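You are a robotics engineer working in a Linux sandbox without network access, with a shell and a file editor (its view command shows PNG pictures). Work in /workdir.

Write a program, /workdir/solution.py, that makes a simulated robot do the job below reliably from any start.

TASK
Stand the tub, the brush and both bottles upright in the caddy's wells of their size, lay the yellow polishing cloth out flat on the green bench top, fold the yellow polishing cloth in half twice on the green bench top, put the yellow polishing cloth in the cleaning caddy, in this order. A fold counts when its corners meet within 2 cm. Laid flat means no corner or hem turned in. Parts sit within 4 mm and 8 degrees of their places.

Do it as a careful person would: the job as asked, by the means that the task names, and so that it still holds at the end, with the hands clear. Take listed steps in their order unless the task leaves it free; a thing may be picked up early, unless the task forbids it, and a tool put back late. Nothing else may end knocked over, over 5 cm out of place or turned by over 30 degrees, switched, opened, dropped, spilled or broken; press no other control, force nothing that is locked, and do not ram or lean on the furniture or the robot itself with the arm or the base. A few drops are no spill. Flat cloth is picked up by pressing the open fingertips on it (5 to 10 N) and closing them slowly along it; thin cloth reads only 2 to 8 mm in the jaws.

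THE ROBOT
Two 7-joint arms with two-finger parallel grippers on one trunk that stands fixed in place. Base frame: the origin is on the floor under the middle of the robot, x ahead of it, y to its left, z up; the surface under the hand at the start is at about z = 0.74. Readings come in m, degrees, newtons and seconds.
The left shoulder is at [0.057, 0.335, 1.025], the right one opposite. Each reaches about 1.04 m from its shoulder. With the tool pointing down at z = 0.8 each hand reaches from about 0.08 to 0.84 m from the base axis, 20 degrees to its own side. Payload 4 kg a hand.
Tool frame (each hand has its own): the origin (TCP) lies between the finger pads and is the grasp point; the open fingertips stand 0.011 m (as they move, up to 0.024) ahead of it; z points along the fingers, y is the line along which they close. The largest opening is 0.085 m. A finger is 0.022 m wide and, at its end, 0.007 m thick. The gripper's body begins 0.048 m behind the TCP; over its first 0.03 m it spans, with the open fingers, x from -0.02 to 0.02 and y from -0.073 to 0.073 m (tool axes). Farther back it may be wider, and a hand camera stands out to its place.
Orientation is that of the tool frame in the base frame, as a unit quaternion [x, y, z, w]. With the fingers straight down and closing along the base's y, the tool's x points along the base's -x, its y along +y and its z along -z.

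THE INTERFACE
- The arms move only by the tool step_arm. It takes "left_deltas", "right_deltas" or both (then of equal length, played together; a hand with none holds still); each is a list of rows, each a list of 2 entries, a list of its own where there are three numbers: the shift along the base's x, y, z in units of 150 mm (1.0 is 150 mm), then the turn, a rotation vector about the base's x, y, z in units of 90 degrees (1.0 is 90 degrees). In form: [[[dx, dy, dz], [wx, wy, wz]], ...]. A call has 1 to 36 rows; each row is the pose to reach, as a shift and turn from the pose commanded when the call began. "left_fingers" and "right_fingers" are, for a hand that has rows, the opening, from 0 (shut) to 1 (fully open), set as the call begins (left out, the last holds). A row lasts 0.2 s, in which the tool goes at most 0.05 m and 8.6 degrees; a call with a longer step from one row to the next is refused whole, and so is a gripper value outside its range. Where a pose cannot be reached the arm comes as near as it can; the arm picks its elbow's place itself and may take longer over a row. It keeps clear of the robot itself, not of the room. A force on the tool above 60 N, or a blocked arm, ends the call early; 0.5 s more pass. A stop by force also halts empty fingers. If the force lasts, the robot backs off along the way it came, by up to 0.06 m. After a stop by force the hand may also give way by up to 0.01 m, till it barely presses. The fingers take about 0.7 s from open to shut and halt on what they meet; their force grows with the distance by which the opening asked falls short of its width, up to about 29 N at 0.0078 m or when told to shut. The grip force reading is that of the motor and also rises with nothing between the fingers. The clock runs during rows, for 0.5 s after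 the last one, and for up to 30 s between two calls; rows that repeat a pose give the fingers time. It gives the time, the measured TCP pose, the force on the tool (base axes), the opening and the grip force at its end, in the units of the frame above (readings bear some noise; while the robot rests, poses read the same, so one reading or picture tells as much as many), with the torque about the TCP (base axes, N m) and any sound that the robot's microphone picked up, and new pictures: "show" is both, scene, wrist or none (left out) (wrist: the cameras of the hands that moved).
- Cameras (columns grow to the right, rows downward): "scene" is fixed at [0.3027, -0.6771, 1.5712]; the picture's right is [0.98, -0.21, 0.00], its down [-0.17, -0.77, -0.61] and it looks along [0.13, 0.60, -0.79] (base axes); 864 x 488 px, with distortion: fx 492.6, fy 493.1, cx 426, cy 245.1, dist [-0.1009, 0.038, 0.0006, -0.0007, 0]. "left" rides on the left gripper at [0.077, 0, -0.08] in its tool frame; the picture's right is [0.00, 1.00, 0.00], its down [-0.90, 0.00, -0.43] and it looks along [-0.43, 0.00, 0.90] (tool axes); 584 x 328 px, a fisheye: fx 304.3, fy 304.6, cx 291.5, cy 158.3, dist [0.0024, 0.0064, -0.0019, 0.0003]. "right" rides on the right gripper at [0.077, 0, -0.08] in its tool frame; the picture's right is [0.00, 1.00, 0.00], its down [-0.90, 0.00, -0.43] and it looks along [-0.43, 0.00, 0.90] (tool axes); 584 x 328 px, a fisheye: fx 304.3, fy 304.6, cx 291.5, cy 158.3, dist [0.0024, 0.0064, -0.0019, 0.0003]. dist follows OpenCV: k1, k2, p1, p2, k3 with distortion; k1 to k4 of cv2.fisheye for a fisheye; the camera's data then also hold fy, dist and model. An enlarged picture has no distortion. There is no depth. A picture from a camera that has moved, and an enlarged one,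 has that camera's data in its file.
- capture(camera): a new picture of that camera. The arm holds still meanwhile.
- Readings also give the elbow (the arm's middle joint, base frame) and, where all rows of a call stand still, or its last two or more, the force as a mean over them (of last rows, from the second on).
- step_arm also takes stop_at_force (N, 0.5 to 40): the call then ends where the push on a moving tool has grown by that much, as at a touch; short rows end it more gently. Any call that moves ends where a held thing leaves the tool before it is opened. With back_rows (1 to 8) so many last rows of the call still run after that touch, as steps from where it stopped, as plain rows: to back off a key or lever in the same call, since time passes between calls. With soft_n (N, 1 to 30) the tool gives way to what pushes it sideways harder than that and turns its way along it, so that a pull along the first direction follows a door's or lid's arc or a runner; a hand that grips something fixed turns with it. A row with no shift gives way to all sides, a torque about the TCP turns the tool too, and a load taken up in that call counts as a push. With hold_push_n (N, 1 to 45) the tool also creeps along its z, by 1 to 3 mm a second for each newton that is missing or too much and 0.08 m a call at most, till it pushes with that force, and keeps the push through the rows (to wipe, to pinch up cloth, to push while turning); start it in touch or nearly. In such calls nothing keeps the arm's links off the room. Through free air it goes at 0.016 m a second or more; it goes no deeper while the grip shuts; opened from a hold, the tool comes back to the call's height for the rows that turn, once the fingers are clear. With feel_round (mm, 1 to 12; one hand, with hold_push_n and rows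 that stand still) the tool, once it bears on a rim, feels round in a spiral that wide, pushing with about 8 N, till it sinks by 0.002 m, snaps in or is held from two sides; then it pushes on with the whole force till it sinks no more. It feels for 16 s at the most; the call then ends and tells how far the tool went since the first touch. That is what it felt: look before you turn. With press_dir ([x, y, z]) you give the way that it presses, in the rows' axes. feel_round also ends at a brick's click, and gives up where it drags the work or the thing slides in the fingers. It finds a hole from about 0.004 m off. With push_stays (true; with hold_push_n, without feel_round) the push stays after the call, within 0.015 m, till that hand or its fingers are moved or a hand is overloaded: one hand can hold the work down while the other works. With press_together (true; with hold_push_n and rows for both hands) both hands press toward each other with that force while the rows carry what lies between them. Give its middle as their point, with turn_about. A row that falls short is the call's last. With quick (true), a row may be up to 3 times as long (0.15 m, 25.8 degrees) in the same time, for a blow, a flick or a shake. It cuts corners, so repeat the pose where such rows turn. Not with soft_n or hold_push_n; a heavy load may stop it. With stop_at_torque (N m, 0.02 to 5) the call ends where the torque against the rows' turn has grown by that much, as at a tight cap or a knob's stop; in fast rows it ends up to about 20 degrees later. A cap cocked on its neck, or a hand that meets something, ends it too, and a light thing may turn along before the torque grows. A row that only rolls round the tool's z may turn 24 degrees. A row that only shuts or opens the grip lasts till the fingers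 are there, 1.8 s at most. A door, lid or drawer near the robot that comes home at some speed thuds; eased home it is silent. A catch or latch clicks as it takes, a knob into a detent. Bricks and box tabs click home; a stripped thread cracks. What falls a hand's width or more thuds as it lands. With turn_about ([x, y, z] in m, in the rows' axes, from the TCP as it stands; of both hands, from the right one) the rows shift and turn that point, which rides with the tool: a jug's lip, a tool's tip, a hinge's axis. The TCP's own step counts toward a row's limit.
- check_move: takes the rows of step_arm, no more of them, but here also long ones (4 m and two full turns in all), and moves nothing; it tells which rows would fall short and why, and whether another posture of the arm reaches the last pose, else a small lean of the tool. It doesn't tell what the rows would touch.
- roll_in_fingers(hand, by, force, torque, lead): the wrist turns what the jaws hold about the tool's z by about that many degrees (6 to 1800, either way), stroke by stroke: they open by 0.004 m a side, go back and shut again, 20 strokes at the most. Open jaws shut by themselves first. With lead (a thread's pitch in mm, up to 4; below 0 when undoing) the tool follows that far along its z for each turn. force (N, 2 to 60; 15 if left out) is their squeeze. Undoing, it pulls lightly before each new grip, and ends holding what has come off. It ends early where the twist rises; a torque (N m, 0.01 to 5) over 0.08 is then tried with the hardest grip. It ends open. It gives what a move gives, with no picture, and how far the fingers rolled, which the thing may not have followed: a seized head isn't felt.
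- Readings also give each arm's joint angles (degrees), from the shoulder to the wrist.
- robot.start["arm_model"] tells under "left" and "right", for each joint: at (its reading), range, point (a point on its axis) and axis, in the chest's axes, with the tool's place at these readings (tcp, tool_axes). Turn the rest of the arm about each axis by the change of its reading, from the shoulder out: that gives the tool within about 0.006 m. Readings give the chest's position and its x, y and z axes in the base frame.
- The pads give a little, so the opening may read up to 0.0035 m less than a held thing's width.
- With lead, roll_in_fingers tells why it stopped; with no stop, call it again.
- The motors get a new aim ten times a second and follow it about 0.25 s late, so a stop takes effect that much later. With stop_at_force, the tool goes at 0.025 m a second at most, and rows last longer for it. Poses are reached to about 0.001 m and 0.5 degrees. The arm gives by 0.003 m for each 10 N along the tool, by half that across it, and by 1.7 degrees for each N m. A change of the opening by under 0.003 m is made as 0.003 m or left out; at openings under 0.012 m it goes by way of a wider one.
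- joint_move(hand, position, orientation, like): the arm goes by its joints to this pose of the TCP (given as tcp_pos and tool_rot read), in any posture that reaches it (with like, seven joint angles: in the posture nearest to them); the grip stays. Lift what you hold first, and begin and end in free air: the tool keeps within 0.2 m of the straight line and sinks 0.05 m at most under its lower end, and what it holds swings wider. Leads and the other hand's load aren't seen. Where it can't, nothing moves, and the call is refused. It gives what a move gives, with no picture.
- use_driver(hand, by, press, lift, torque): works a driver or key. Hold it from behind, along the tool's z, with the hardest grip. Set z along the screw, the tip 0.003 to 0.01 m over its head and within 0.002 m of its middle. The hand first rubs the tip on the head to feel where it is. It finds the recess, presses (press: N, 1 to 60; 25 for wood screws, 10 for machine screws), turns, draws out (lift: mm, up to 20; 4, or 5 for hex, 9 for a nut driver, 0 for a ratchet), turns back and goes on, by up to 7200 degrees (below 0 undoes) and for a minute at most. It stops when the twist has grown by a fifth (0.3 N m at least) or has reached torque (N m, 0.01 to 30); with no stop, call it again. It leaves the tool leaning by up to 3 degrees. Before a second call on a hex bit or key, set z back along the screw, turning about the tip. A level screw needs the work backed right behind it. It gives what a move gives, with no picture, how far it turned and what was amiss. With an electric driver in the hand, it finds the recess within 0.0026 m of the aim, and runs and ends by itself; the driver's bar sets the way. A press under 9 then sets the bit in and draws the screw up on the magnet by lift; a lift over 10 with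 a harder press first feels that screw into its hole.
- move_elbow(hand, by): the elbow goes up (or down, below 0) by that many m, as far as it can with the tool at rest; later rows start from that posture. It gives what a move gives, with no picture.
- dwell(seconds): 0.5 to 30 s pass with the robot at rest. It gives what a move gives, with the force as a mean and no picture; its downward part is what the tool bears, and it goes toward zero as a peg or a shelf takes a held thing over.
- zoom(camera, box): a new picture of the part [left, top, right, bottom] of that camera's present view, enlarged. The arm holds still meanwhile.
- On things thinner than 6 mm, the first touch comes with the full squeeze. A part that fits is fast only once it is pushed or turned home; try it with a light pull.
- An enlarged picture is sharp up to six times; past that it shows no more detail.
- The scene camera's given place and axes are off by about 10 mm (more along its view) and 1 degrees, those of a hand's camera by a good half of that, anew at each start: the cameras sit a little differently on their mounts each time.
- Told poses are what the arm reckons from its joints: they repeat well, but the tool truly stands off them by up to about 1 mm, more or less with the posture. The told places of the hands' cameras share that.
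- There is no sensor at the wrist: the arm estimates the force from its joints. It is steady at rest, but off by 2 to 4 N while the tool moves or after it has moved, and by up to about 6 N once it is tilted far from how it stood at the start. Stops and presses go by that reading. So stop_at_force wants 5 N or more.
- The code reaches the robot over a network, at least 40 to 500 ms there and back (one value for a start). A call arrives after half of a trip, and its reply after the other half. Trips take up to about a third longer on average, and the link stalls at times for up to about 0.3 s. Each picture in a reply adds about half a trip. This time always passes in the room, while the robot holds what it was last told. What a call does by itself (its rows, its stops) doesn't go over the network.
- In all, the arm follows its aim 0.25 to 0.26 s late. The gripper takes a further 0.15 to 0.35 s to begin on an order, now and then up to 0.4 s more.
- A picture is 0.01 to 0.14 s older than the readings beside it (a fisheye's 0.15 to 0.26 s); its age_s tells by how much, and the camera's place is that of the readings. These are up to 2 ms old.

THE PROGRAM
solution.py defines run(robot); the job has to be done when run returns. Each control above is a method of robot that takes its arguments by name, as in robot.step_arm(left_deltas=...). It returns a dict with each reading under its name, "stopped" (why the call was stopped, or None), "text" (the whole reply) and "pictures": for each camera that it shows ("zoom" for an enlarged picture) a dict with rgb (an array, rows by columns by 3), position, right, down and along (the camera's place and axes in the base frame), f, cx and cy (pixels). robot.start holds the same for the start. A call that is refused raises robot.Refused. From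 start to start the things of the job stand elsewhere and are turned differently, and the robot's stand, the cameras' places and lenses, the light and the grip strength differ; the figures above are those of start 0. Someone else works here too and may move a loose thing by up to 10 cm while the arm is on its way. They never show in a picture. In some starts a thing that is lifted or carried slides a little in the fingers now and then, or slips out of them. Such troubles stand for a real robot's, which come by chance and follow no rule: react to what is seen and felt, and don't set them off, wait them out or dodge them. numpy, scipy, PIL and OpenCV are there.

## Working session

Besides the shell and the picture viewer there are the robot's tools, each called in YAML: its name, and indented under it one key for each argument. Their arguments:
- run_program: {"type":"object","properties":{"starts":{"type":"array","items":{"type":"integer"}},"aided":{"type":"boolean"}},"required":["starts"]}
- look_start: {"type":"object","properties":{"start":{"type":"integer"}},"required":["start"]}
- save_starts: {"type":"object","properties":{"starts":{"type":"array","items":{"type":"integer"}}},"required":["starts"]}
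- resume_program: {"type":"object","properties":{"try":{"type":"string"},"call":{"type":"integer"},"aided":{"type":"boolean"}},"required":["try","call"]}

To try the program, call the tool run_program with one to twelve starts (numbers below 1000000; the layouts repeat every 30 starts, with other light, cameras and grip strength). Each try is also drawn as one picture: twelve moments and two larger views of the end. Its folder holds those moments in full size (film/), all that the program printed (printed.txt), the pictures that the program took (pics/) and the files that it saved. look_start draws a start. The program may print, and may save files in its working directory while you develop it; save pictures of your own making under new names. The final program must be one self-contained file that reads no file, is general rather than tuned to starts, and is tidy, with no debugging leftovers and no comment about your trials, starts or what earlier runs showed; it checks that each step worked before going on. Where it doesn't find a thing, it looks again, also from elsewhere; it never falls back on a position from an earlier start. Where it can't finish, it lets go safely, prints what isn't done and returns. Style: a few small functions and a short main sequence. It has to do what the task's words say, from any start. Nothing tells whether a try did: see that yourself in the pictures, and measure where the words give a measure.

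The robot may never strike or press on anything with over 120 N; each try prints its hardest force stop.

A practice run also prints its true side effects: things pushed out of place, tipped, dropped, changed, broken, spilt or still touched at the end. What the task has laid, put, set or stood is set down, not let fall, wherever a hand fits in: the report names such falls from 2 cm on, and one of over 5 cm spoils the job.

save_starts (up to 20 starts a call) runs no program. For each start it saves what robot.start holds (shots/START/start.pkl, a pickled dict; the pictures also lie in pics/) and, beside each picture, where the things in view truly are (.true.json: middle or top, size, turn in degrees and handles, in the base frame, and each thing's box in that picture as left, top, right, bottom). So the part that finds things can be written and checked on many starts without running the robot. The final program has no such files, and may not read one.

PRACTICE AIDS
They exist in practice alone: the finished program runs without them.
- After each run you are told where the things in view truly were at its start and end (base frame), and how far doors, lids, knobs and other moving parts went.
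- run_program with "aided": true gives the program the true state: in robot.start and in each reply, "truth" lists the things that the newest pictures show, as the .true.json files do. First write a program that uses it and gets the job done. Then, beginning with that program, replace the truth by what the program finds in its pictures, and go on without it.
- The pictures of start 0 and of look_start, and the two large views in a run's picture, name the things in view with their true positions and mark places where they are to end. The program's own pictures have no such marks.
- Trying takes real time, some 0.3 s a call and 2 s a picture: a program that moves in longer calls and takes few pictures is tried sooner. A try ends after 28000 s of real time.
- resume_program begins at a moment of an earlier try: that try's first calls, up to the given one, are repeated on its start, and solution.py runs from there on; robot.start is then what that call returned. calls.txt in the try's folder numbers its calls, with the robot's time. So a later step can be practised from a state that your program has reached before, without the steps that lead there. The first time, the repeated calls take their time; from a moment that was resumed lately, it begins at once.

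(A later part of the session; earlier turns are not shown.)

```bash
cd /workdir && cat src/f_cloth.py src/z_main.py
```

```text
# ---------------------------------------------------------------- handling cloth

def free_spot(picture, near):
    """Middle of the free stretch of bench, right of the caddy, that the cloth is worked on."""
    points = grid(np.array([0.5, -0.1]), 0.6, 0.005)
    other = picture.clear * (1 - picture.mask("bench")) * (1 - cv2.dilate(np.uint8(cloth_mask(picture)), np.ones((13, 13))))
    other = cv2.morphologyEx(picture.sample(np.float32(other), points, BENCH), cv2.MORPH_OPEN, np.ones((3, 3)))
    free = (cv2.dilate(other, np.ones((81, 83))) < 0.5) & (points[..., 0] > 0.488) & (points[..., 1] < -0.06)
    return points[peak(points @ [-3, 1] - 9 * ~free)] if free.any() else near


def survey(rig, closest, z):
    """With the hands clear, the outline of the whole cloth from right above it. Also finds the free spot anew."""
    around, distance = rig.spot, 0.58
    rig.rise()
    for look in range(4):
        hand = HANDS[int(around[1] < 0.05)]
        rig.park(OTHER[hand])
        rig.swing(hand, viewpoint(hand, around, distance))
        outline, whole = search(rig, hand, around, lambda picture: trace_cloth(picture, z), "cloth", distance)
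        if look == 0:
            rig.spot = free_spot(rig.picture, rig.spot)
        centre = (outline.min(axis=0) + outline.max(axis=0)) / 2
        if whole and norm(centre - around) < 0.08 and distance <= closest:
            break
        around, distance = centre, closest if whole else 0.6
        closest = max(closest, distance) if look else closest
    return outline


def grip(hand, xy, heading, period=None):
    """A pose on the bench with both fingertips level; with a period, at the equivalent heading that is easiest."""
    return reachable(hand, pose(xy, BENCH, nearest(heading, easy_heading(hand, xy), period) if period else heading), True)


def raised(q, z):
    """The grip with the fingertips' lowest edge this much higher."""
    return q + (z + 0.011 * abs(np.sin(np.radians(q[4])))) * UP


def pinch(rig, grips, gap=0.04, push=7, thickness=0.0045, shut=0.0, aside=None):
    """Press the open fingertips on the cloth, shut them along it and lift the pleats a little.

    With `aside`, each hand comes down so far off its place and slides in, under any fold that overhangs it.
    """
    down = {hand: raised(q, thickness - 0.013 * (gap / OPEN) ** 2.6) for hand, q in grips.items()}
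    off = {hand: q + np.r_[aside[hand], 0.003, 0, 0, 0] for hand, q in down.items()} if aside else down
    rig.move({hand: [q + 0.16 * UP, q + 0.02 * UP, q] for hand, q in off.items()}, gap=gap, step=0.045)
    if aside:
        rig.move({hand: [q + 0.003 * UP, q] for hand, q in down.items()}, step=0.008)
    if any(norm(rig.pose[hand][:2] - q[:2]) > 0.006 for hand, q in down.items()):
        raise Trouble("a hand did not reach the cloth")
    rig.shift(grips, hold_push_n=push, press_dir=[0, 0, -1], wait=3)
    for _ in range(2):          # a pleat that buckles can end the call early
        with suppress(Trouble):
            rig.shift(grips, hold_push_n=push, press_dir=[0, 0, -1], gap=shut)
            break
    with suppress(Trouble):
        rig.shift(grips, [0, 0, 0.012], gap=shut)
    print("RESULT   pinched", [rig.gap(hand) for hand in grips])  # DEV
    if min(rig.gap(hand) for hand in grips) < 0.001:
        raise Trouble("a pinch took no cloth")


def middle(rig):
    return (rig.pose["left"][:2] + rig.pose["right"][:2]) / 2


def carry(rig, way, line=None, slack=0.0, **options):
    """Take the point between the hands through (x, y, z, lean along x, lean along y).

    On the way to the second point the hands wheel round it, till the left lies toward the azimuth `line`.
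    """
    arm = rig.pose["left"][:2] - middle(rig)
    turn = 0 if line is None else nearest(line - azimuth(arm), 0, 360)
    way = [np.r_[point, np.zeros(5 - len(point)), turn * (k > 0)] for k, point in enumerate(way)]
    if turn:
        way[1:2] = np.linspace(way[0], way[1], int(abs(turn) // 12) + 2)[1:]
    rig.move({hand: [leaned(pose(p[:2] + side * (norm(arm) - slack / 2) * unit(azimuth(arm) + p[5]), p[2],
                                 rig.pose[hand][3] + p[5]), p[3:5]) for p in way]
              for hand, side in SIDES.items()}, **options)


def drag(rig, end, toward, hang, travel, leans, height, **options):
    """Lay hanging cloth down by drawing it over the bench, while the fingers trail by the first and last lean."""
    profile = ((0, hang + 0.05), (0, hang + 0.012), (0.3, hang - 0.012), (0.5, 0.8 * hang),
               (0.8, hang / 4 + height / 2), (0.94, height + 0.008), (1, height))
    carry(rig, [(*(end - toward * travel * (1 - part)), BENCH + z, *(-toward * np.interp(part, [0.3, 0.9], leans)))
                for part, z in profile], **options)


def trail(rig, hand):
    """Let the cloth hang from this hand alone, and lay it lengthwise across the free spot."""
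    rig.shift([OTHER[hand]], gap=0.04)
    rig.park(OTHER[hand])
    start, end = rig.spot - [0.18, 0], rig.spot + [0.17, 0]
    heading = nearest(90, easy_heading(hand, end))
    rig.move({hand: [pose(rig.pose[hand][:2], 1.2, rig.pose[hand][3]), pose(start, 1.25, heading),
                     pose(start, 1.19, heading), pose(end, BENCH + 0.02, heading)]})
    rig.shift([hand], gap=0.04)
    rig.drawn = 1


def let_go(rig):
    """After a mishap, lay down any cloth that is still held, and open the hands."""
    for hand in HANDS[::-1]:
        if 0.001 < rig.gap(hand) < 0.018 and rig.pose[hand][2] > BENCH + 0.045:
            with suppress(Trouble):
                trail(rig, hand)
    with suppress(Trouble):
        rig.shift(HANDS, gap=0.04)


# ---------------------------------------------------------------- spreading

# Pinches at a corner: place along and inside the hem that is to hang between the hands, heading from it, and cost.
CORNER_GRIPS = {"left": ((0.009, 0.013, 0, 0), (0.009, 0.013, 180, 2e-4), (0.013, 0.009, 90, 4e-4), (0.013, 0.009, 270, 6e-4)),
                "right": ((0.026, 0.012, -90, 0), (0.026, 0.012, 90, 18e-4))}


def hand_points(q):
    return tcp(q) + rotation(q).apply([(0, 0.055, -0.07), (0, 0, -0.07), (0, -0.055, -0.07), (0.077, 0, -0.09)])


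def feasible(rig, grips):
    """Whether the arms reach these grips, with the hands clear of each other and of the caddy."""
    points = [hand_points(q) for q in grips.values()]
    return (all(norm(a[:, None] - b).min() > 0.058 for a, b in combinations(points, 2))
            and np.vstack(points)[:, 1].max() < rig.spot[1] + 0.2
            and all(abs(q[4]) < 35 and abs(q[3] - easy_heading(hand, q[:2])) < 155 and in_reach(hand, q) for hand, q in grips.items()))


def corner_pairs(outline):
    """All pairs of corners, the one for the left hand first."""
    return [sorted(pair, key=lambda corner: -corner.place @ unit(65)) for pair in combinations(find_corners(outline), 2)]


def corner_grips(hand, corner):
    """Pinches at the corner: their cost, their pose, and the heading at which the hem points to the other hand."""
    hem = azimuth(corner.inward) - 45
    for along, inside, skew, cost in CORNER_GRIPS[hand]:
        q = grip(hand, corner.place + along * unit(hem) + inside * unit(hem + 90), hem + skew, 360)
        yield cost + 5e-5 * abs(q[4]), q, nearest(skew - 90 * SIDES[hand], q[3], 360)


def best_corners(rig, outline):
    """Grips on the two neatest corners that may end one hem, the headings to hang them at, and the corners; or None."""
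    options = []
    for a, b in corner_pairs(outline):
        length = norm(a.place - b.place)
        cost = a.flaw + b.flaw + 0.02 * length + 0.1 * (length < 0.11) + 0.002 * (a.place[1] - b.place[1] < 0.4 * length)
        for pair in product(corner_grips("left", a), corner_grips("right", b)):
            costs, grips, headings = zip(*pair)
            options.append((cost + sum(costs), *(dict(zip(HANDS, both)) for both in (grips, headings, (a, b)))))
    return next((option[1:] for option in sorted(options, key=lambda option: option[0]) if feasible(rig, option[1])), None)


def trailing_hem(rig, outline):
    """Grips on both ends of the hem that trailed when the cloth was last laid, if it is mostly open and that hem straight."""
    if cv2.contourArea(np.float32(outline)) < 0.75 * SIDE ** 2:
        return None
    for a, b in corner_pairs(outline):
        along, length = direction(a.place - b.place), norm(a.place - b.place)
        path = abs(nearest(a.index - b.index, 0, len(outline))) * 0.001
        inward = across(along) * np.sign(across(along) @ (a.inward + b.inward))
        if SIDE - 0.04 < length and path < min(1.08 * length, SIDE + 0.02) and inward[0] * rig.drawn > 0.7:
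            for inset in (0.014, 0.029, 0.044):
                grips = {"left": grip("left", a.place - inset * along + 0.013 * inward, azimuth(along) - 180, 360),
                         "right": grip("right", b.place + 0.014 * along + 0.013 * inward, azimuth(along), 360)}
                if feasible(rig, grips):
                    return grips


def skim(rig, by, lean=(0, 0)):
    """Move both hands along the bench, just over the cloth."""
    z = BENCH + 0.0055 + 0.02 * np.sin(np.radians(norm(lean)))
    rig.move({hand: reachable(hand, leaned(pose(q[:2] + by, z, q[3]), lean), True) for hand, q in rig.pose.items()}, step=0.01)


def lay_out(rig, centre, way, hang, lean):
    """Lay the hanging cloth down round a place, drawing it away from the robot (way 1) or toward it (-1), and let go."""
    toward = np.array([way, 0])
    end = centre + toward * (SIDE / 2 - 0.012)
    drag(rig, end, toward, hang, abs(end[0] - np.clip(end[0] - 0.4 * way, 0.22, 0.74)), (30 * (way < 0), -lean), 0.022)
    skim(rig, -0.004 * toward, lean * toward)
    rig.shift(HANDS, gap=0.04, wait=1)
    rig.drawn = way


def fetch(rig, outline):
    """Take the cloth with one hand, well clear of the caddy's walls and items, and trail it across the free spot."""
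    locate_caddy(rig)
    inside = outline + 0.025 * direction(outline.mean(axis=0) - outline)
    local = rig.caddy.local(inside)
    clear = inside[((np.abs(local) - CADDY / 2).max(axis=1) > 0.07) | (np.abs(local - COMPARTMENT).max(axis=1) < 0.05)]
    if not len(clear):
        raise Trouble("there is no safe place to take the cloth")
    xy = clear[np.random.choice(np.argsort(norm(clear - rig.spot))[:len(clear) // 2 + 1])]
    hand = HANDS[int(xy[1] < 0)]
    rig.park(OTHER[hand])
    pinch(rig, {hand: grip(hand, xy, rig.caddy.turn + 90, 180)}, thickness=0.012)
    trail(rig, hand)


def stretch(rig, span):
    """Draw the hands that far apart, or till the cloth is taut. Returns half their distance."""
    arm = rig.pose["left"][:2] - middle(rig)
    by = np.r_[max(span / 2 - norm(arm), 0) * direction(arm), 0, 0, 0, 0]
    rig.move({hand: rig.pose[hand] + side * by for hand, side in SIDES.items()}, step=0.005, stop_at_force=6)
    return norm(rig.pose["left"][:2] - middle(rig))


def shake_out(rig, plan):
    """Lift the cloth by two corners, draw them apart and lay it down."""
    grips, headings, corners = plan
    pinch(rig, grips, aside={hand: -0.018 * corner.inward for hand, corner in corners.items()})
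    carry(rig, [(*middle(rig), 0.9), (*rig.spot, 1.1)])
    half = stretch(rig, 0.21) - 0.005
    rig.move({hand: pose(rig.spot + [0, side * half], 1.1, headings[hand]) for hand, side in SIDES.items()})
    stretch(rig, 0.24)
    lay_out(rig, rig.spot - [0, 0.02], 1, 0.25, 0)
    skim(rig, (0.045, 0))


def draw_flat(rig, grips):
    """Lift the cloth by one hem and lay it down the other way than last time."""
    pinch(rig, grips)
    carry(rig, [(*middle(rig), 0.9), (*rig.spot, 1.1)], 90, slack=0.002)
    lay_out(rig, rig.spot, -rig.drawn, 0.28, 15)
    rig.shift(HANDS, [0, 0, 0.04], step=0.015)


# ---------------------------------------------------------------- folding and stowing

SPINE = 70                      # the way that the first fold comes to face


def fold_once(rig, quad):
    """Lift the cloth by its middle line, so that the halves hang together, and lay them down."""
    left, right = quad.facing(90).reshape(2, 2, 2).mean(axis=1)
    along = direction(right - left)
    pinch(rig, {"left": grip("left", left + 0.0155 * along, azimuth(along)),
                "right": grip("right", right - 0.0155 * along, azimuth(along))})
    toward, end, top = unit(SPINE), rig.spot + [0.015, 0.095], BENCH + 0.19
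    carry(rig, [(*middle(rig), top), (*(end - 0.26 * toward), top, *(-20 * toward))], SPINE + 90, slack=0.002, step=0.025, wait=2)
    drag(rig, end, toward, 0.14, 0.26, (20, 0), 0.014, step=0.02)
    rig.shift(HANDS, gap=0.025)
    rig.move({hand: np.r_[q[:3] - rotation(q).apply([0, 0, 0.07]), q[3:]] for hand, q in rig.pose.items()}, step=0.02)


def near_end(quad, depth, inset):
    """Grips side by side, so deep in the folded cloth's near end, and the way from there to its far end."""
    far, left, right, _ = quad.facing(SPINE)
    toward = direction(far - left)
    centre, arm = (left + right) / 2 + depth * toward, (across(toward) @ (left - right) / 2 - inset) * across(toward)
    return {hand: grip(hand, centre + side * arm, azimuth(toward) + 90 * side) for hand, side in SIDES.items()}, toward


def far_corner(rig, expected):
    """Where the right camera sees the corner that is expected about there."""
    traced = trace_cloth(rig.look("right"), BENCH + 0.003)
    places = [corner.place for corner in find_corners(traced[0])] if traced else []
    print("RESULT   aim", [np.int32(1000 * (place - expected)).tolist() for place in places if norm(place - expected) < .06])  # DEV
    return next((place for place in places if norm(place - expected) < 0.035), expected)


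def stroke(rig, hem, toward):
    """With shut fingers, brush the pleats that were left standing over and down to the hem."""
    def along(*way):
        return {hand: [raised(grip(hand, hem + by * toward + 0.06 * side * across(toward), rig.pose[hand][3]), z) for by, z in way]
                for hand, side in SIDES.items()}

    rig.move(along((-0.055, 0.045)), gap=0, wait=2)
    rig.move(along((-0.045, 0.015), (-0.018, 0.0125), (0, 0.0105), (0.004, 0.0105), (0.008, 0.0145), (0.008, 0.05)), step=0.008)


def fold_again(rig, quad):
    """Take both layers at the strip's near end and turn them over onto its far end."""
    grips, toward = near_end(quad, 0.0175, 0.017)
    pinch(rig, {hand: leaned(q, 1.5 * toward) for hand, q in grips.items()}, push=8, thickness=0.005)
    arc = ((0.024, 0.054), (0.072, 0.09), (0.144, 0.09), (0.204, 0.054))
    carry(rig, [(*(middle(rig) + by * toward), BENCH + z) for by, z in arc], step=0.02, wait=1)
    right = far_corner(rig, quad.facing(SPINE)[3] - 0.013 * toward) - 0.0395 * toward + 0.0135 * across(toward)
    end = middle(rig) + right - rig.pose["right"][:2]
    carry(rig, [(*end, BENCH + 0.02)], step=0.02)
    rig.shift(HANDS, gap=0.06, wait=2)
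    rig.shift(HANDS, [0, 0, 0.045], step=0.015, wait=2)
    stroke(rig, end + 0.044 * toward, toward)


def over_caddy(rig, along, z, aside):
    """A point for carry over the compartment, leaning aside so and ahead as much as the right arm needs."""
    xy, far = rig.caddy.place(along, 0.046), unit(rig.caddy.turn)
    right = pose(xy - norm(rig.pose["right"][:2] - middle(rig)) * across(far), BENCH + z)
    leans = [ahead * far + aside * across(far) for ahead in range(50)]
    return np.r_[xy, right[2], next((lean for lean in leans if in_reach("right", leaned(right, lean))), leans[-1])]


def stow(rig, quad):
    """Take the cloth by its last fold and draw it into the compartment over the far wall, which combs the layers even."""
    locate_caddy(rig)
    pinch(rig, near_end(quad, 0.0365, 0.018)[0], OPEN, 10, 0.009, shut=0.012)
    way = [over_caddy(rig, *point) for point in ((0.122, 0.23, 8), (0.122, 0.16, 8), (0.122, 0.112, 8), (0.09, 0.098, 8),
                                                 (0.045, 0.06, 0), (0.02, 0.026, -8), (0.012, 0.014, -8))]
    way[-1][2] += 0.02 * np.sin(np.radians(way[-1][3]))
    carry(rig, [(*middle(rig), way[0][2]), *way[:2]], rig.caddy.turn + 90, step=0.03, wait=2)
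    carry(rig, way[2:], step=0.015)
    rig.look("right")  # DEV
    rig.shift(HANDS, gap=0.04, wait=2)
    rig.shift(HANDS, [0, 0, 0.016], step=0.01)
    rig.shift(HANDS, [*(-0.05 * unit(rig.caddy.turn)), 0], step=0.01)


# ---------------------------------------------------------------- the cloth from heap to caddy

def rectangle(outline, short, long):
    """The outline's quad if it is a neat rectangle of that size, which turned-in corners or uneven layers spoil."""
    quad = fit_quad(outline)
    return quad if np.abs(np.sort(quad.sides) - [short, short, long, long]).max() < 0.015 and quad.flaws.max() < 0.012 else None


def is_stowed(rig, outline):
    locate_caddy(rig)
    print("RESULT   in caddy", *(np.int32(f(rig.caddy.local(outline) - COMPARTMENT, axis=0) * 1000) for f in (np.min, np.max)))  # DEV
    return np.abs(rig.caddy.local(outline) - COMPARTMENT).max() < 0.12 and fit_quad(outline).sides.max() < SIDE / 2 + 0.025


def stow_cloth(rig):
    """Look at the cloth after each step; go on if the step worked, and else go back as far as need be."""
    last, repeats = 0, -1
    for _ in range(14):
        outline = survey(rig, 0.58 if last < 3 else 0.36, BENCH + (0.003, 0.003, 0.003, 0.006, 0.008, 0.012)[last])
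        quad = fit_quad(outline); print("RESULT after", last, rig.robot.n, np.int32(quad.sides * 1000), np.int32(quad.flaws * 1000), rig.robot.cloth())  # DEV
        if last == 5 and is_stowed(rig, outline):
            return
        steps = [(fetch, outline), (shake_out, best_corners(rig, outline)), (draw_flat, trailing_hem(rig, outline)),
                 (fold_once, rectangle(outline, SIDE, SIDE)), (fold_again, rectangle(outline, SIDE / 2, SIDE)),
                 (stow, rectangle(outline, SIDE / 2, SIDE / 2))]
        ready = [k for k, (_, plan) in enumerate(steps[:last + 2]) if plan is not None and (k != last or repeats < 2)]
        stage = max(ready, default=0)
        last, repeats = stage, (repeats + 1) * (stage == last)
        step, plan = steps[stage]
        try:
            step(rig, plan)
        except (Trouble, rig.robot.Refused) as trouble:
            print("Trying again:", trouble)
            let_go(rig)
    raise Trouble("the cloth's steps kept failing")


# ---------------------------------------------------------------- the job

def run(robot):
    rig = Rig(robot)
    to_do = ["standing the items in their wells", "laying out, folding and stowing the cloth"]
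    try:
        for hand in HANDS:
            rig.park(hand)
        for hand in HANDS[::-1]:
            calibrate(rig, hand)
        stow_items(rig)
        to_do.pop(0)
        stow_cloth(rig)
        print("The items stand in their wells and the folded cloth lies in the caddy.")
    except (Trouble, robot.Refused) as trouble:
        print(f"Not done: {'; '.join(to_do)} ({trouble}).")
    with suppress(Trouble, robot.Refused):
        let_go(rig)
        rig.rise()
```

```bash
cd /workdir && cat src/b_pic.py src/d_items.py src/e_outline.py
```

```text
# ---------------------------------------------------------------- pictures

class Picture:
    """A hand camera's picture, colour-balanced on the bench, with its mount's error taken out."""

    def __init__(self, raw, mount=np.zeros(6), gap=OPEN):
        self.raw = raw
        told = np.array([raw["right"], raw["down"], raw["along"]]).T
        self.position = raw["position"] + told @ mount[:3]
        self.axes = told @ Rotation.from_rotvec(mount[3:]).as_matrix()
        self.matrix = np.array([[raw["f"], 0, raw["cx"]], [0, raw["fy"], raw["cy"]], [0, 0, 1]])
        self.dist = np.array(raw["dist"], float)
        self.gap = gap

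    @cached_property
    def rgb(self):
        rgb = cv2.GaussianBlur(self.raw["rgb"], (0, 0), 0.7)
        hsv = cv2.cvtColor(rgb, cv2.COLOR_RGB2HSV)
        bench = cv2.inRange(hsv, (33, 30, 90), (68, 90, 255)) > 0
        gain = COLOURS["bench"] / np.median(rgb[bench], axis=0) if bench.sum() > 2000 else 1
        return (rgb * gain).astype(np.float32)

    @cached_property
    def labels(self):
        tints = np.diff(np.log(self.rgb + 8))[:, :, None] - np.diff(np.log(np.array(list(COLOURS.values())) + 8))
        return norm(tints).argmin(axis=2)

    def mask(self, colour):
        """1 where that is the nearest of the known colours."""
        return (self.labels == list(COLOURS).index(colour)) * self.clear

    @cached_property
    def clear(self):
        """1 where the fingers hide nothing."""
        rows, columns = np.indices(self.rgb.shape[:2])
        beyond_pad = np.abs(columns - self.raw["cx"]) - 1200 * self.gap
        finger = (rows > 198) & (beyond_pad > -14) & (beyond_pad < 38 + 1.2 * np.maximum(rows - 228, 0))
        return np.float32(~finger & ((rows < 272) | (beyond_pad < -14)))

    @cached_property
    def over_bench(self):
        """1 within the bench top's outline."""
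        bench = cv2.findNonZero(cv2.erode(self.mask("bench"), np.ones((9, 9))))
        inside = np.zeros_like(self.clear)
        if bench is not None:
            cv2.fillConvexPoly(inside, cv2.convexHull(bench), 1)
        return cv2.dilate(inside, np.ones((31, 31)))

    def pixel(self, points):
        q = (points - self.position) @ self.axes
        off = norm(q[..., :2]) + 1e-12
        angle = np.arctan2(off, q[..., 2])
        bent = angle * (1 + sum(k * angle ** (2 * n + 2) for n, k in enumerate(self.dist)))
        return q[..., :2] * (bent / off)[..., None] * np.diag(self.matrix)[:2] + self.matrix[:2, 2]

    def ray(self, pixels):
        pixels = np.asarray(pixels, float)
        flat = cv2.fisheye.undistortPoints(pixels.reshape(-1, 1, 2), self.matrix, self.dist)[:, 0]
        return (np.c_[flat, np.ones(len(flat))] @ self.axes.T).reshape(*pixels.shape[:-1], 3)

    def on_level(self, pixels, z):
        ray = self.ray(pixels)
        return self.position[:2] + ray[..., :2] * (z - self.position[2]) / ray[..., 2:]

    def sample(self, image, xy, z):
        """The image's values at a 2-D array of points on the level z."""
        uv = self.pixel(np.dstack([xy, np.full(xy.shape[:2], z)])).astype(np.float32)
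        return cv2.remap(image, uv[..., 0], uv[..., 1], cv2.INTER_LINEAR)


def grid(centre, half, step):
    """Points of a square patch: rows run along x, columns along y."""
    ticks = np.arange(-round(half / step), round(half / step) + 1) * step
    return np.dstack(np.meshgrid(ticks, ticks, indexing="ij")) + centre


def peak(scores):
    return np.unravel_index(np.argmax(scores), scores.shape)


class Caddy(NamedTuple):
    centre: np.ndarray
    turn: float                 # azimuth of the row of wells, which lies to the right

    def place(self, along, left):
        return self.centre + along * unit(self.turn) + left * unit(self.turn + 90)

    def local(self, xy):
        return (xy - self.centre) @ np.transpose([unit(self.turn), unit(self.turn + 90)])

    def well(self, item):
        return self.place(item.well, -0.11)


def find_caddy(picture, facing=0):
    """The dark rectangle of the caddy's size, turned about that way, or None."""
    points = grid(np.array([0.5, 0.1]), 0.5, 0.004)
    dark = picture.sample(picture.mask("grey") * (picture.rgb[..., 1] < 140), points, RIM)
    bench = picture.sample(picture.mask("bench"), points, RIM)
    best = (0.7, None)
    for turn in np.arange(-90, 90, 2.0):
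        local = np.abs(grid(0, 0.21, 0.004) @ np.array([unit(turn), unit(turn + 90)]).T)
        outside = (local - CADDY / 2).max(axis=2)
        body, border = np.float32(outside < 0), np.float32((outside > 0) & (outside < 0.02))
        scores = cv2.filter2D(dark - bench, -1, body / body.sum())
        scores += cv2.filter2D(bench - dark, -1, border / border.sum()) / 2
        if scores.max() > best[0]:
            best = (scores.max(), Caddy(points[peak(scores)], nearest(turn, facing)))
    return best[1]


def find_well(picture, radius, near, reach):
    """Centre of the dark disc of this radius within reach of a point, and how clear it is."""
    shade = np.log(picture.rgb.mean(axis=2) + 10)
    spokes = np.array([unit(a) for a in range(0, 360, 10)])

    def at(image, centres, radii):
        points = centres[:, None, None] + spokes[:, None] * radii[:, None]
        return picture.sample(image, points.reshape(len(centres), -1, 2), RIM).reshape(points.shape[:3])

    centres = grid(near, reach, 0.001).reshape(-1, 2)
    ring = radius + np.array([-0.0012, 0.0015])
    step = np.diff(at(shade, centres, ring))[..., 0] * (at(picture.clear, centres, ring).min(axis=2) > 0.99)
    scores = np.clip(step, -0.15, 0.15).mean(axis=1) / 0.15
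    centre = centres[np.argmax(scores)]

    radii = radius + np.arange(-0.003, 0.003, 0.0002)
    slope = np.diff(at(np.exp(shade), centre[None], radii)[0])
    edge = np.clip(slope - slope.max(axis=1, keepdims=True) / 2, 0, None) + 1e-9
    rim = centre + spokes * (edge @ (radii[1:] - 0.0001) / edge.sum(axis=1))[:, None]
    weight = np.clip(step[np.argmax(scores)] / 0.15, 0, 1)
    fit = least_squares(lambda p: weight * (norm(rim - p[:2]) - p[2]), [*centre, radius], loss="cauchy", f_scale=0.0004)
    return fit.x[:2], scores.max()


def find_empty_caddy(picture):
    """The caddy, turned so that its four empty wells are where they belong, or None."""
    found = find_caddy(picture)
    for caddy in (found, found._replace(turn=found.turn + 180)) if found else ():
        if all(find_well(picture, item.radius + PLAY, caddy.well(item), 0.018)[1] > 0.6 for item in ITEMS):
            return caddy


def fit_mount(sightings):
    """The camera mount's error that agrees best with (picture, item, pixel) sightings of wells, and the misfit."""
    def misfit(p):
        wells = dict(zip(ITEMS, p[6:].reshape(-1, 2)))
        errors = [Picture(raw, p[:6]).pixel(np.r_[wells[item], RIM]) - pixel for raw, item, pixel in sightings]
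        return np.r_[np.ravel(errors) / 0.3, p[:3] / 0.005, p[3:6] / 0.01]

    guess = {item: Picture(raw).on_level(pixel, RIM) for raw, item, pixel in sightings}
    fit = least_squares(misfit, np.r_[np.zeros(6), np.ravel([guess[item] for item in ITEMS])], loss="soft_l1", x_scale=0.01)
    return fit.x[:6], 0.3 * np.abs(fit.fun[:-6]).max()


def largest_blob(mask):
    count, labels, stats, _ = cv2.connectedComponentsWithStats(mask.astype(np.uint8))
    return labels == (1 + np.argmax(stats[1:, cv2.CC_STAT_AREA]) if count > 1 else -1)


def silhouette(picture, item, foot, axis=(0, 0, 1), sunk=0):
    """Mask of the item's coloured part, were its foot there, its axis that way and so much of it hidden."""
    turn = Rotation.align_vectors([axis], [(0, 0, 1)])[0]
    rims = [(*(item.radius * unit(a)), z) for a in range(0, 360, 20) for z in (sunk, item.body)]
    hull = cv2.convexHull(np.int32(picture.pixel(foot + turn.apply(rims)) * 16))
    return cv2.fillConvexPoly(np.zeros(picture.clear.shape, np.uint8), hull, 1, shift=4) > 0


def item_mask(picture, item):
    mask = picture.mask(item.name) * picture.over_bench
    cloth = largest_blob(picture.mask("cloth"))
    if cloth.sum() > 300:
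        mask *= cv2.morphologyEx(np.uint8(cloth), cv2.MORPH_CLOSE, np.ones((15, 15))) == 0
    return largest_blob(cv2.morphologyEx(mask, cv2.MORPH_OPEN, np.ones((3, 3))))


def spot_item(picture, item):
    """Rough place of the item, or None."""
    rows, columns = np.nonzero(item_mask(picture, item))
    if len(rows) > 25:
        xy = picture.on_level([columns.mean(), rows.mean()], FLOOR + item.body / 2)
        expected = (2 * item.radius * picture.raw["f"] / norm(picture.position - np.r_[xy, FLOOR])) ** 2
        return xy if len(rows) > 0.25 * expected else None


def sight_item(picture, item, near, low=FLOOR + 0.008):
    """The vertical plane through the camera and a standing item's axis, as (normal, offset)."""
    normal = across(direction(near - picture.position[:2]))
    offsets = np.arange(-0.04, 0.04, 0.0001)
    line = (near + offsets[:, None] * normal)[None]
    profile = np.mean([picture.sample(picture.rgb, line, z)[0] for z in low + np.arange(0, 0.025, 0.002)], axis=0)
    chroma = np.log(profile + 20)
    chroma -= 0.7 * chroma.mean(axis=1, keepdims=True)
    edge = norm(np.gradient(cv2.GaussianBlur(chroma, (1, 0), 0, sigmaY=5), axis=0))
    half = round(item.radius / 0.0001)
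    pairs = np.sqrt(edge[:-2 * half] * edge[2 * half:]) * (np.abs(offsets[half:-half]) < 0.008)
    middle = np.argmax(pairs) + half
    flanks = [at - 10 + np.argmax(edge[at - 10:at + 11]) for at in (middle - half, middle + half)]
    return normal, normal @ near + offsets[flanks].mean()


def overlap(picture, item, foot, axis=(0, 0, 1)):
    seen, model = item_mask(picture, item), silhouette(picture, item, foot, axis)
    return (seen & model).sum() / max((seen | model).sum(), 1)


def stands_in_well(picture, item, caddy):
    expected = silhouette(picture, item, np.r_[caddy.well(item), FLOOR], sunk=RIM - FLOOR)
    print("RESULT   in well", item.name, "%.2f" % (picture.mask(item.name)[expected].sum() / expected.sum()))  # DEV
    return picture.mask(item.name)[expected].sum() > 0.1 * expected.sum()


def measure_slide(picture, item, foot):
    """How far below that place the foot of the held item is, from the end that shows beyond the fingertips."""
    votes = 2 * picture.mask(item.name)[:195] - 1
    return max(np.arange(-0.004, 0.045, 0.001), key=lambda slide: votes[silhouette(picture, item, foot - [0, 0, slide])[:195]].sum())


# ---------------------------------------------------------------- the caddy and its items

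GRASP_Z = RIM + 0.007           # fingertips just over the caddy's top when the item is seated
HOVER = 0.115                   # lift that clears the tallest item


def search(rig, hand, around, find, what, distance=0.52, pitch=17.5, gap=OPEN):
    """What `find` makes of the first picture in which it finds anything, trying several viewpoints."""
    rig.park(OTHER[hand])
    for shift, heading in (((0, 0), 0), ((0.1, 0), 0), ((0, -0.1), -60), ((0, 0.1), 60), ((-0.08, 0), 0), ((0.15, 0), -90)):
        found = find(rig.look(hand, viewpoint(hand, np.add(around, shift), distance, heading, pitch), gap=gap, wait=3))
        if found is not None:
            return found
    raise Trouble(f"the {what} was not found")


def locate_caddy(rig):
    rig.caddy = search(rig, "left", rig.caddy.centre, lambda picture: find_caddy(picture, rig.caddy.turn), "caddy", gap=None)


def calibrate(rig, hand):
    """Find the hand camera's true place on its mount by seeing the empty wells from all sides."""
    for _ in range(3):
        rig.caddy = search(rig, hand, rig.caddy.centre if rig.caddy else (0.5, 0.13), find_empty_caddy, "caddy")
        sightings = []
        for distance, heading, pitch in ((0.45, 0, 17.5), (0.26, 90, 0), (0.3, 0, 17.5), (0.26, -90, 0)):
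            picture = rig.look(hand, viewpoint(hand, rig.caddy.place(0, -0.11), distance, heading, pitch))
            found = {item: find_well(picture, item.radius + PLAY, rig.caddy.well(item), 0.02) for item in ITEMS}
            sightings += [(picture.raw, item, picture.pixel(np.r_[xy, RIM])) for item, (xy, score) in found.items() if score > 0.75]
        mount, misfit = fit_mount(sightings) if len(sightings) >= 14 else (None, np.inf)
        print("RESULT mount", hand, len(sightings), mount is not None and mount * [1000, 1000, 1000, 57.3, 57.3, 57.3], misfit)  # DEV
        if misfit < 1.5:
            rig.mount[hand] = mount
            return
    raise Trouble(f"the {hand} camera could not be calibrated")


def locate_item(rig, item, heading):
    """The exact place where the item stands, from two pictures of it."""
    near = search(rig, "left", rig.caddy.centre - [0.16, 0], lambda picture: spot_item(picture, item), item.name, 0.42, -8)
    pictures, planes = [], []
    for side in (-heading, heading):
        pictures.append(rig.look("left", reachable("left", pose(near + 0.045 * unit(side), GRASP_Z + HOVER, side), True)))
        near = spot_item(pictures[-1], item)
        if near is None:
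            raise Trouble(f"the {item.name} was no longer there")
        normal = across(direction(near - pictures[-1].position[:2]))
        planes.append((normal, normal @ near))
    near = np.linalg.solve(*zip(*planes))
    for _ in range(2):
        near = np.linalg.solve(*zip(*(sight_item(picture, item, near) for picture in pictures)))
    print("RESULT", item.name, near, "overlap", np.array([overlap(picture, item, np.r_[near, FLOOR]) for picture in pictures]))  # DEV
    if min(overlap(picture, item, np.r_[near, FLOOR]) for picture in pictures) < 0.3:
        raise Trouble(f"the {item.name} was not seen standing")
    return near


def holds(rig, item):
    return abs(rig.gap("left") - 2 * item.radius) < 0.005


def grasp_item(rig, item, q):
    """Take the item that stands at that pose and lift it. Returns its foot's place relative to the fingertips."""
    rig.move({"left": [q + HOVER * UP, q + 0.07 * UP]}, gap=2 * item.radius + 0.016)
    if rig.move({"left": q}, step=0.015, stop_at_force=12):
        raise Trouble(f"the way down to the {item.name} was blocked")
    rig.move({"left": q})
    rig.shift(["left"], gap=2 * item.radius - 0.008)
    if not holds(rig, item):
        raise Trouble(f"the {item.name} was missed")
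    held = rig.pose["left"].copy()
    rig.shift(["left"], [0, 0, HOVER], step=0.025)
    return np.r_[np.dot(q[:2] - held[:2], unit(held[3])) * unit(held[3]), FLOOR - held[2]]


def sight_well(rig, item, foot):
    """Hover with the item by its well. Returns the pose that seats it, allowing for a slide in the fingers."""
    q = rig.pose["left"].copy()
    for _ in range(3):
        q[:2] = rig.caddy.well(item) - foot[:2] - 0.015 * unit(q[3])
        picture = rig.look("left", q, step=0.03)
        well, score = find_well(picture, item.radius + PLAY, rig.caddy.well(item), 0.018)
        slide = measure_slide(picture, item, rig.pose["left"][:3] + foot)
        print("RESULT   well", well - rig.caddy.well(item), score, "slide", slide)  # DEV
        if score > 0.8:
            return np.r_[well - foot[:2], FLOOR - foot[2] + slide, q[3:]]
        locate_caddy(rig)
    raise Trouble(f"the well for the {item.name} was not found")


def release_item(rig, item):
    rig.shift(["left"], gap=2 * item.radius + 0.012, wait=1)
    rig.rise(["left"], GRASP_Z + HOVER)


def insert_item(rig, item, foot):
    """Lower the held item into its well, and let go once it is down on the well's floor."""
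    for attempt in range(3):
        seated = sight_well(rig, item, foot)
        rig.move({"left": [seated + 0.09 * UP, seated + 0.04 * UP]}, step=0.025)
        rig.move({"left": seated - 0.008 * UP}, step=0.005, stop_at_force=6)
        if attempt and rig.pose["left"][2] > seated[2] + 0.013:
            rig.shift(["left"], hold_push_n=10, feel_round=4, wait=2)
            rig.move({"left": np.r_[rig.pose["left"][:2], seated[2] - 0.008, seated[3:]]}, step=0.004, stop_at_force=8)
        print("RESULT   seated", (rig.pose["left"] - seated)[:3] * 1000, rig.gap("left"))  # DEV
        if rig.pose["left"][2] < seated[2] + 0.013:
            return release_item(rig, item)
        rig.rise(["left"], seated[2] + HOVER)
    raise Trouble(f"the {item.name} did not go into its well")


def stow_item(rig, item, heading):
    """Move the item to its well; where that fails, stand it back where it was."""
    q = reachable("left", pose(locate_item(rig, item, heading), GRASP_Z, heading), True)
    try:
        insert_item(rig, item, grasp_item(rig, item, q))
    except Trouble:
        if holds(rig, item):
            rig.rise(["left"])
            rig.move({"left": [pose(q[:2], 0.93, *q[3:]), q + 0.06 * UP]})
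            rig.move({"left": q - 0.012 * UP}, step=0.005, stop_at_force=6)
        release_item(rig, item)
        raise


def stow_items(rig):
    """Stow the items, with the jaws aslant to their row, until all are seen to stand in their wells."""
    missing = ITEMS
    for heading in (-45, -45, 45, -45):
        for item in missing:
            try:
                stow_item(rig, item, heading)
            except Trouble as trouble:
                print("Trying again:", trouble)
        locate_caddy(rig)
        picture = rig.look("left", viewpoint("left", rig.caddy.place(0, -0.11), 0.34, 90, -15), gap=OPEN)
        missing = [item for item in ITEMS if not stands_in_well(picture, item, rig.caddy)]
        if not missing:
            return
    raise Trouble("not in its well: " + ", ".join(item.name for item in missing))


# ---------------------------------------------------------------- the cloth's outline

class Corner(NamedTuple):
    place: np.ndarray
    inward: np.ndarray          # along the bisector
    flaw: float                 # by how much the outline there differs from a neat corner
    index: int                  # in the outline


class Quad(NamedTuple):
    corners: np.ndarray         # anticlockwise
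    flaws: np.ndarray           # the outline's largest departure from it, round each corner

    @property
    def sides(self):
        return norm(self.corners - np.roll(self.corners, 1, axis=0))

    def facing(self, degrees):
        """The corners, beginning with the two of the side that faces that way."""
        first = np.argmax((self.corners + np.roll(self.corners, -1, axis=0)) @ unit(degrees))
        return np.roll(self.corners, -first, axis=0)


def cloth_mask(picture, scale=1):
    rgb = cv2.resize(picture.rgb, None, fx=scale, fy=scale, interpolation=cv2.INTER_CUBIC)
    yellow = np.uint8(rgb[..., 2] + 8 < 0.54 * (rgb[..., 1] + 8))
    sheen = cv2.dilate(yellow, np.ones((4 * scale + 1,) * 2)) & (rgb[..., 0] > 1.15 * rgb[..., 1])
    return largest_blob(yellow | sheen)


def trace_cloth(picture, z):
    """The cloth's outline, anticlockwise in steps of 1 mm, and whether all of it is in view; or None."""
    mask = np.uint8(cloth_mask(picture, 3))
    if mask.sum() < 9000:
        return None
    pixels = (cv2.findContours(mask, cv2.RETR_EXTERNAL, cv2.CHAIN_APPROX_NONE)[0][0][:, 0] - 1) / 3
    open_view = cv2.erode(picture.clear, np.ones((5, 5)), borderValue=0)
    points = gaussian_filter1d(picture.on_level(pixels, z), 2, axis=0, mode="wrap")
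    length = np.cumsum(norm(points - np.roll(points, 1, axis=0)))
    outline = np.transpose([np.interp(np.arange(0, length[-1], 0.001), length, p, period=length[-1]) for p in points.T])
    return outline, open_view[tuple(np.int32(pixels).T[::-1])].min() > 0


def find_corners(outline, leg=20):
    """Places where two straight edges of the outline meet at about a right angle, the neatest first."""
    steps = np.arange(-leg, leg + 1)
    pieces = (outline @ [1, 1j])[(np.arange(len(outline))[:, None] + steps) % len(outline)]
    fits = []
    for angle in (80, 90, 100, 110):
        model = 0.001 * np.abs(steps) * np.exp(-0.5j * np.radians(angle) * np.sign(steps))
        turn = np.exp(1j * np.angle(pieces @ np.conj(model - model.mean())))
        tip = pieces.mean(axis=1) - turn * model.mean()
        flaw = np.abs(pieces - tip[:, None] - turn[:, None] * model).max(axis=1) + 2e-5 * abs(angle - 90)
        fits.append([flaw, tip.real, tip.imag, turn.real, turn.imag])
    fits = np.array(fits)
    fits = fits[fits[:, 0].argmin(axis=0), :, np.arange(len(outline))]
    best = np.nonzero(fits[:, 0] == minimum_filter1d(fits[:, 0], 2 * leg, mode="wrap"))[0]
    return [Corner(fits[k, 1:3], fits[k, 3:], fits[k, 0], k) for k in best[np.argsort(fits[best, 0])] if fits[k, 0] < 0.005]


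def fit_quad(outline):
    """The four straight sides that fit the outline best."""
    box = cv2.boxPoints(cv2.minAreaRect(np.float32(outline * 1000))) / 1000
    ends = np.sort([np.argmin(norm(outline - corner)) for corner in box])
    normals, offsets = [], []
    for first, count in zip(ends, np.diff(ends, append=ends[0] + len(outline))):
        side = np.roll(outline, -first, axis=0)[count // 8:max(count * 7 // 8, 2)]
        normals.append(np.linalg.svd(side - side.mean(axis=0), full_matrices=False)[2][1])
        offsets.append(normals[-1] @ side.mean(axis=0))
    corners = np.array([np.linalg.lstsq([normals[k - 1], normals[k]], [offsets[k - 1], offsets[k]], rcond=None)[0] for k in range(4)])
    astray = np.abs(outline @ np.transpose(normals) - offsets).min(axis=1)
    distances = norm(outline[:, None] - corners)
    flaws = [astray[distances.argmin(axis=1) == k].max(initial=distances[:, k].min()) for k in range(4)]
    return Quad(corners, np.array(flaws))
```

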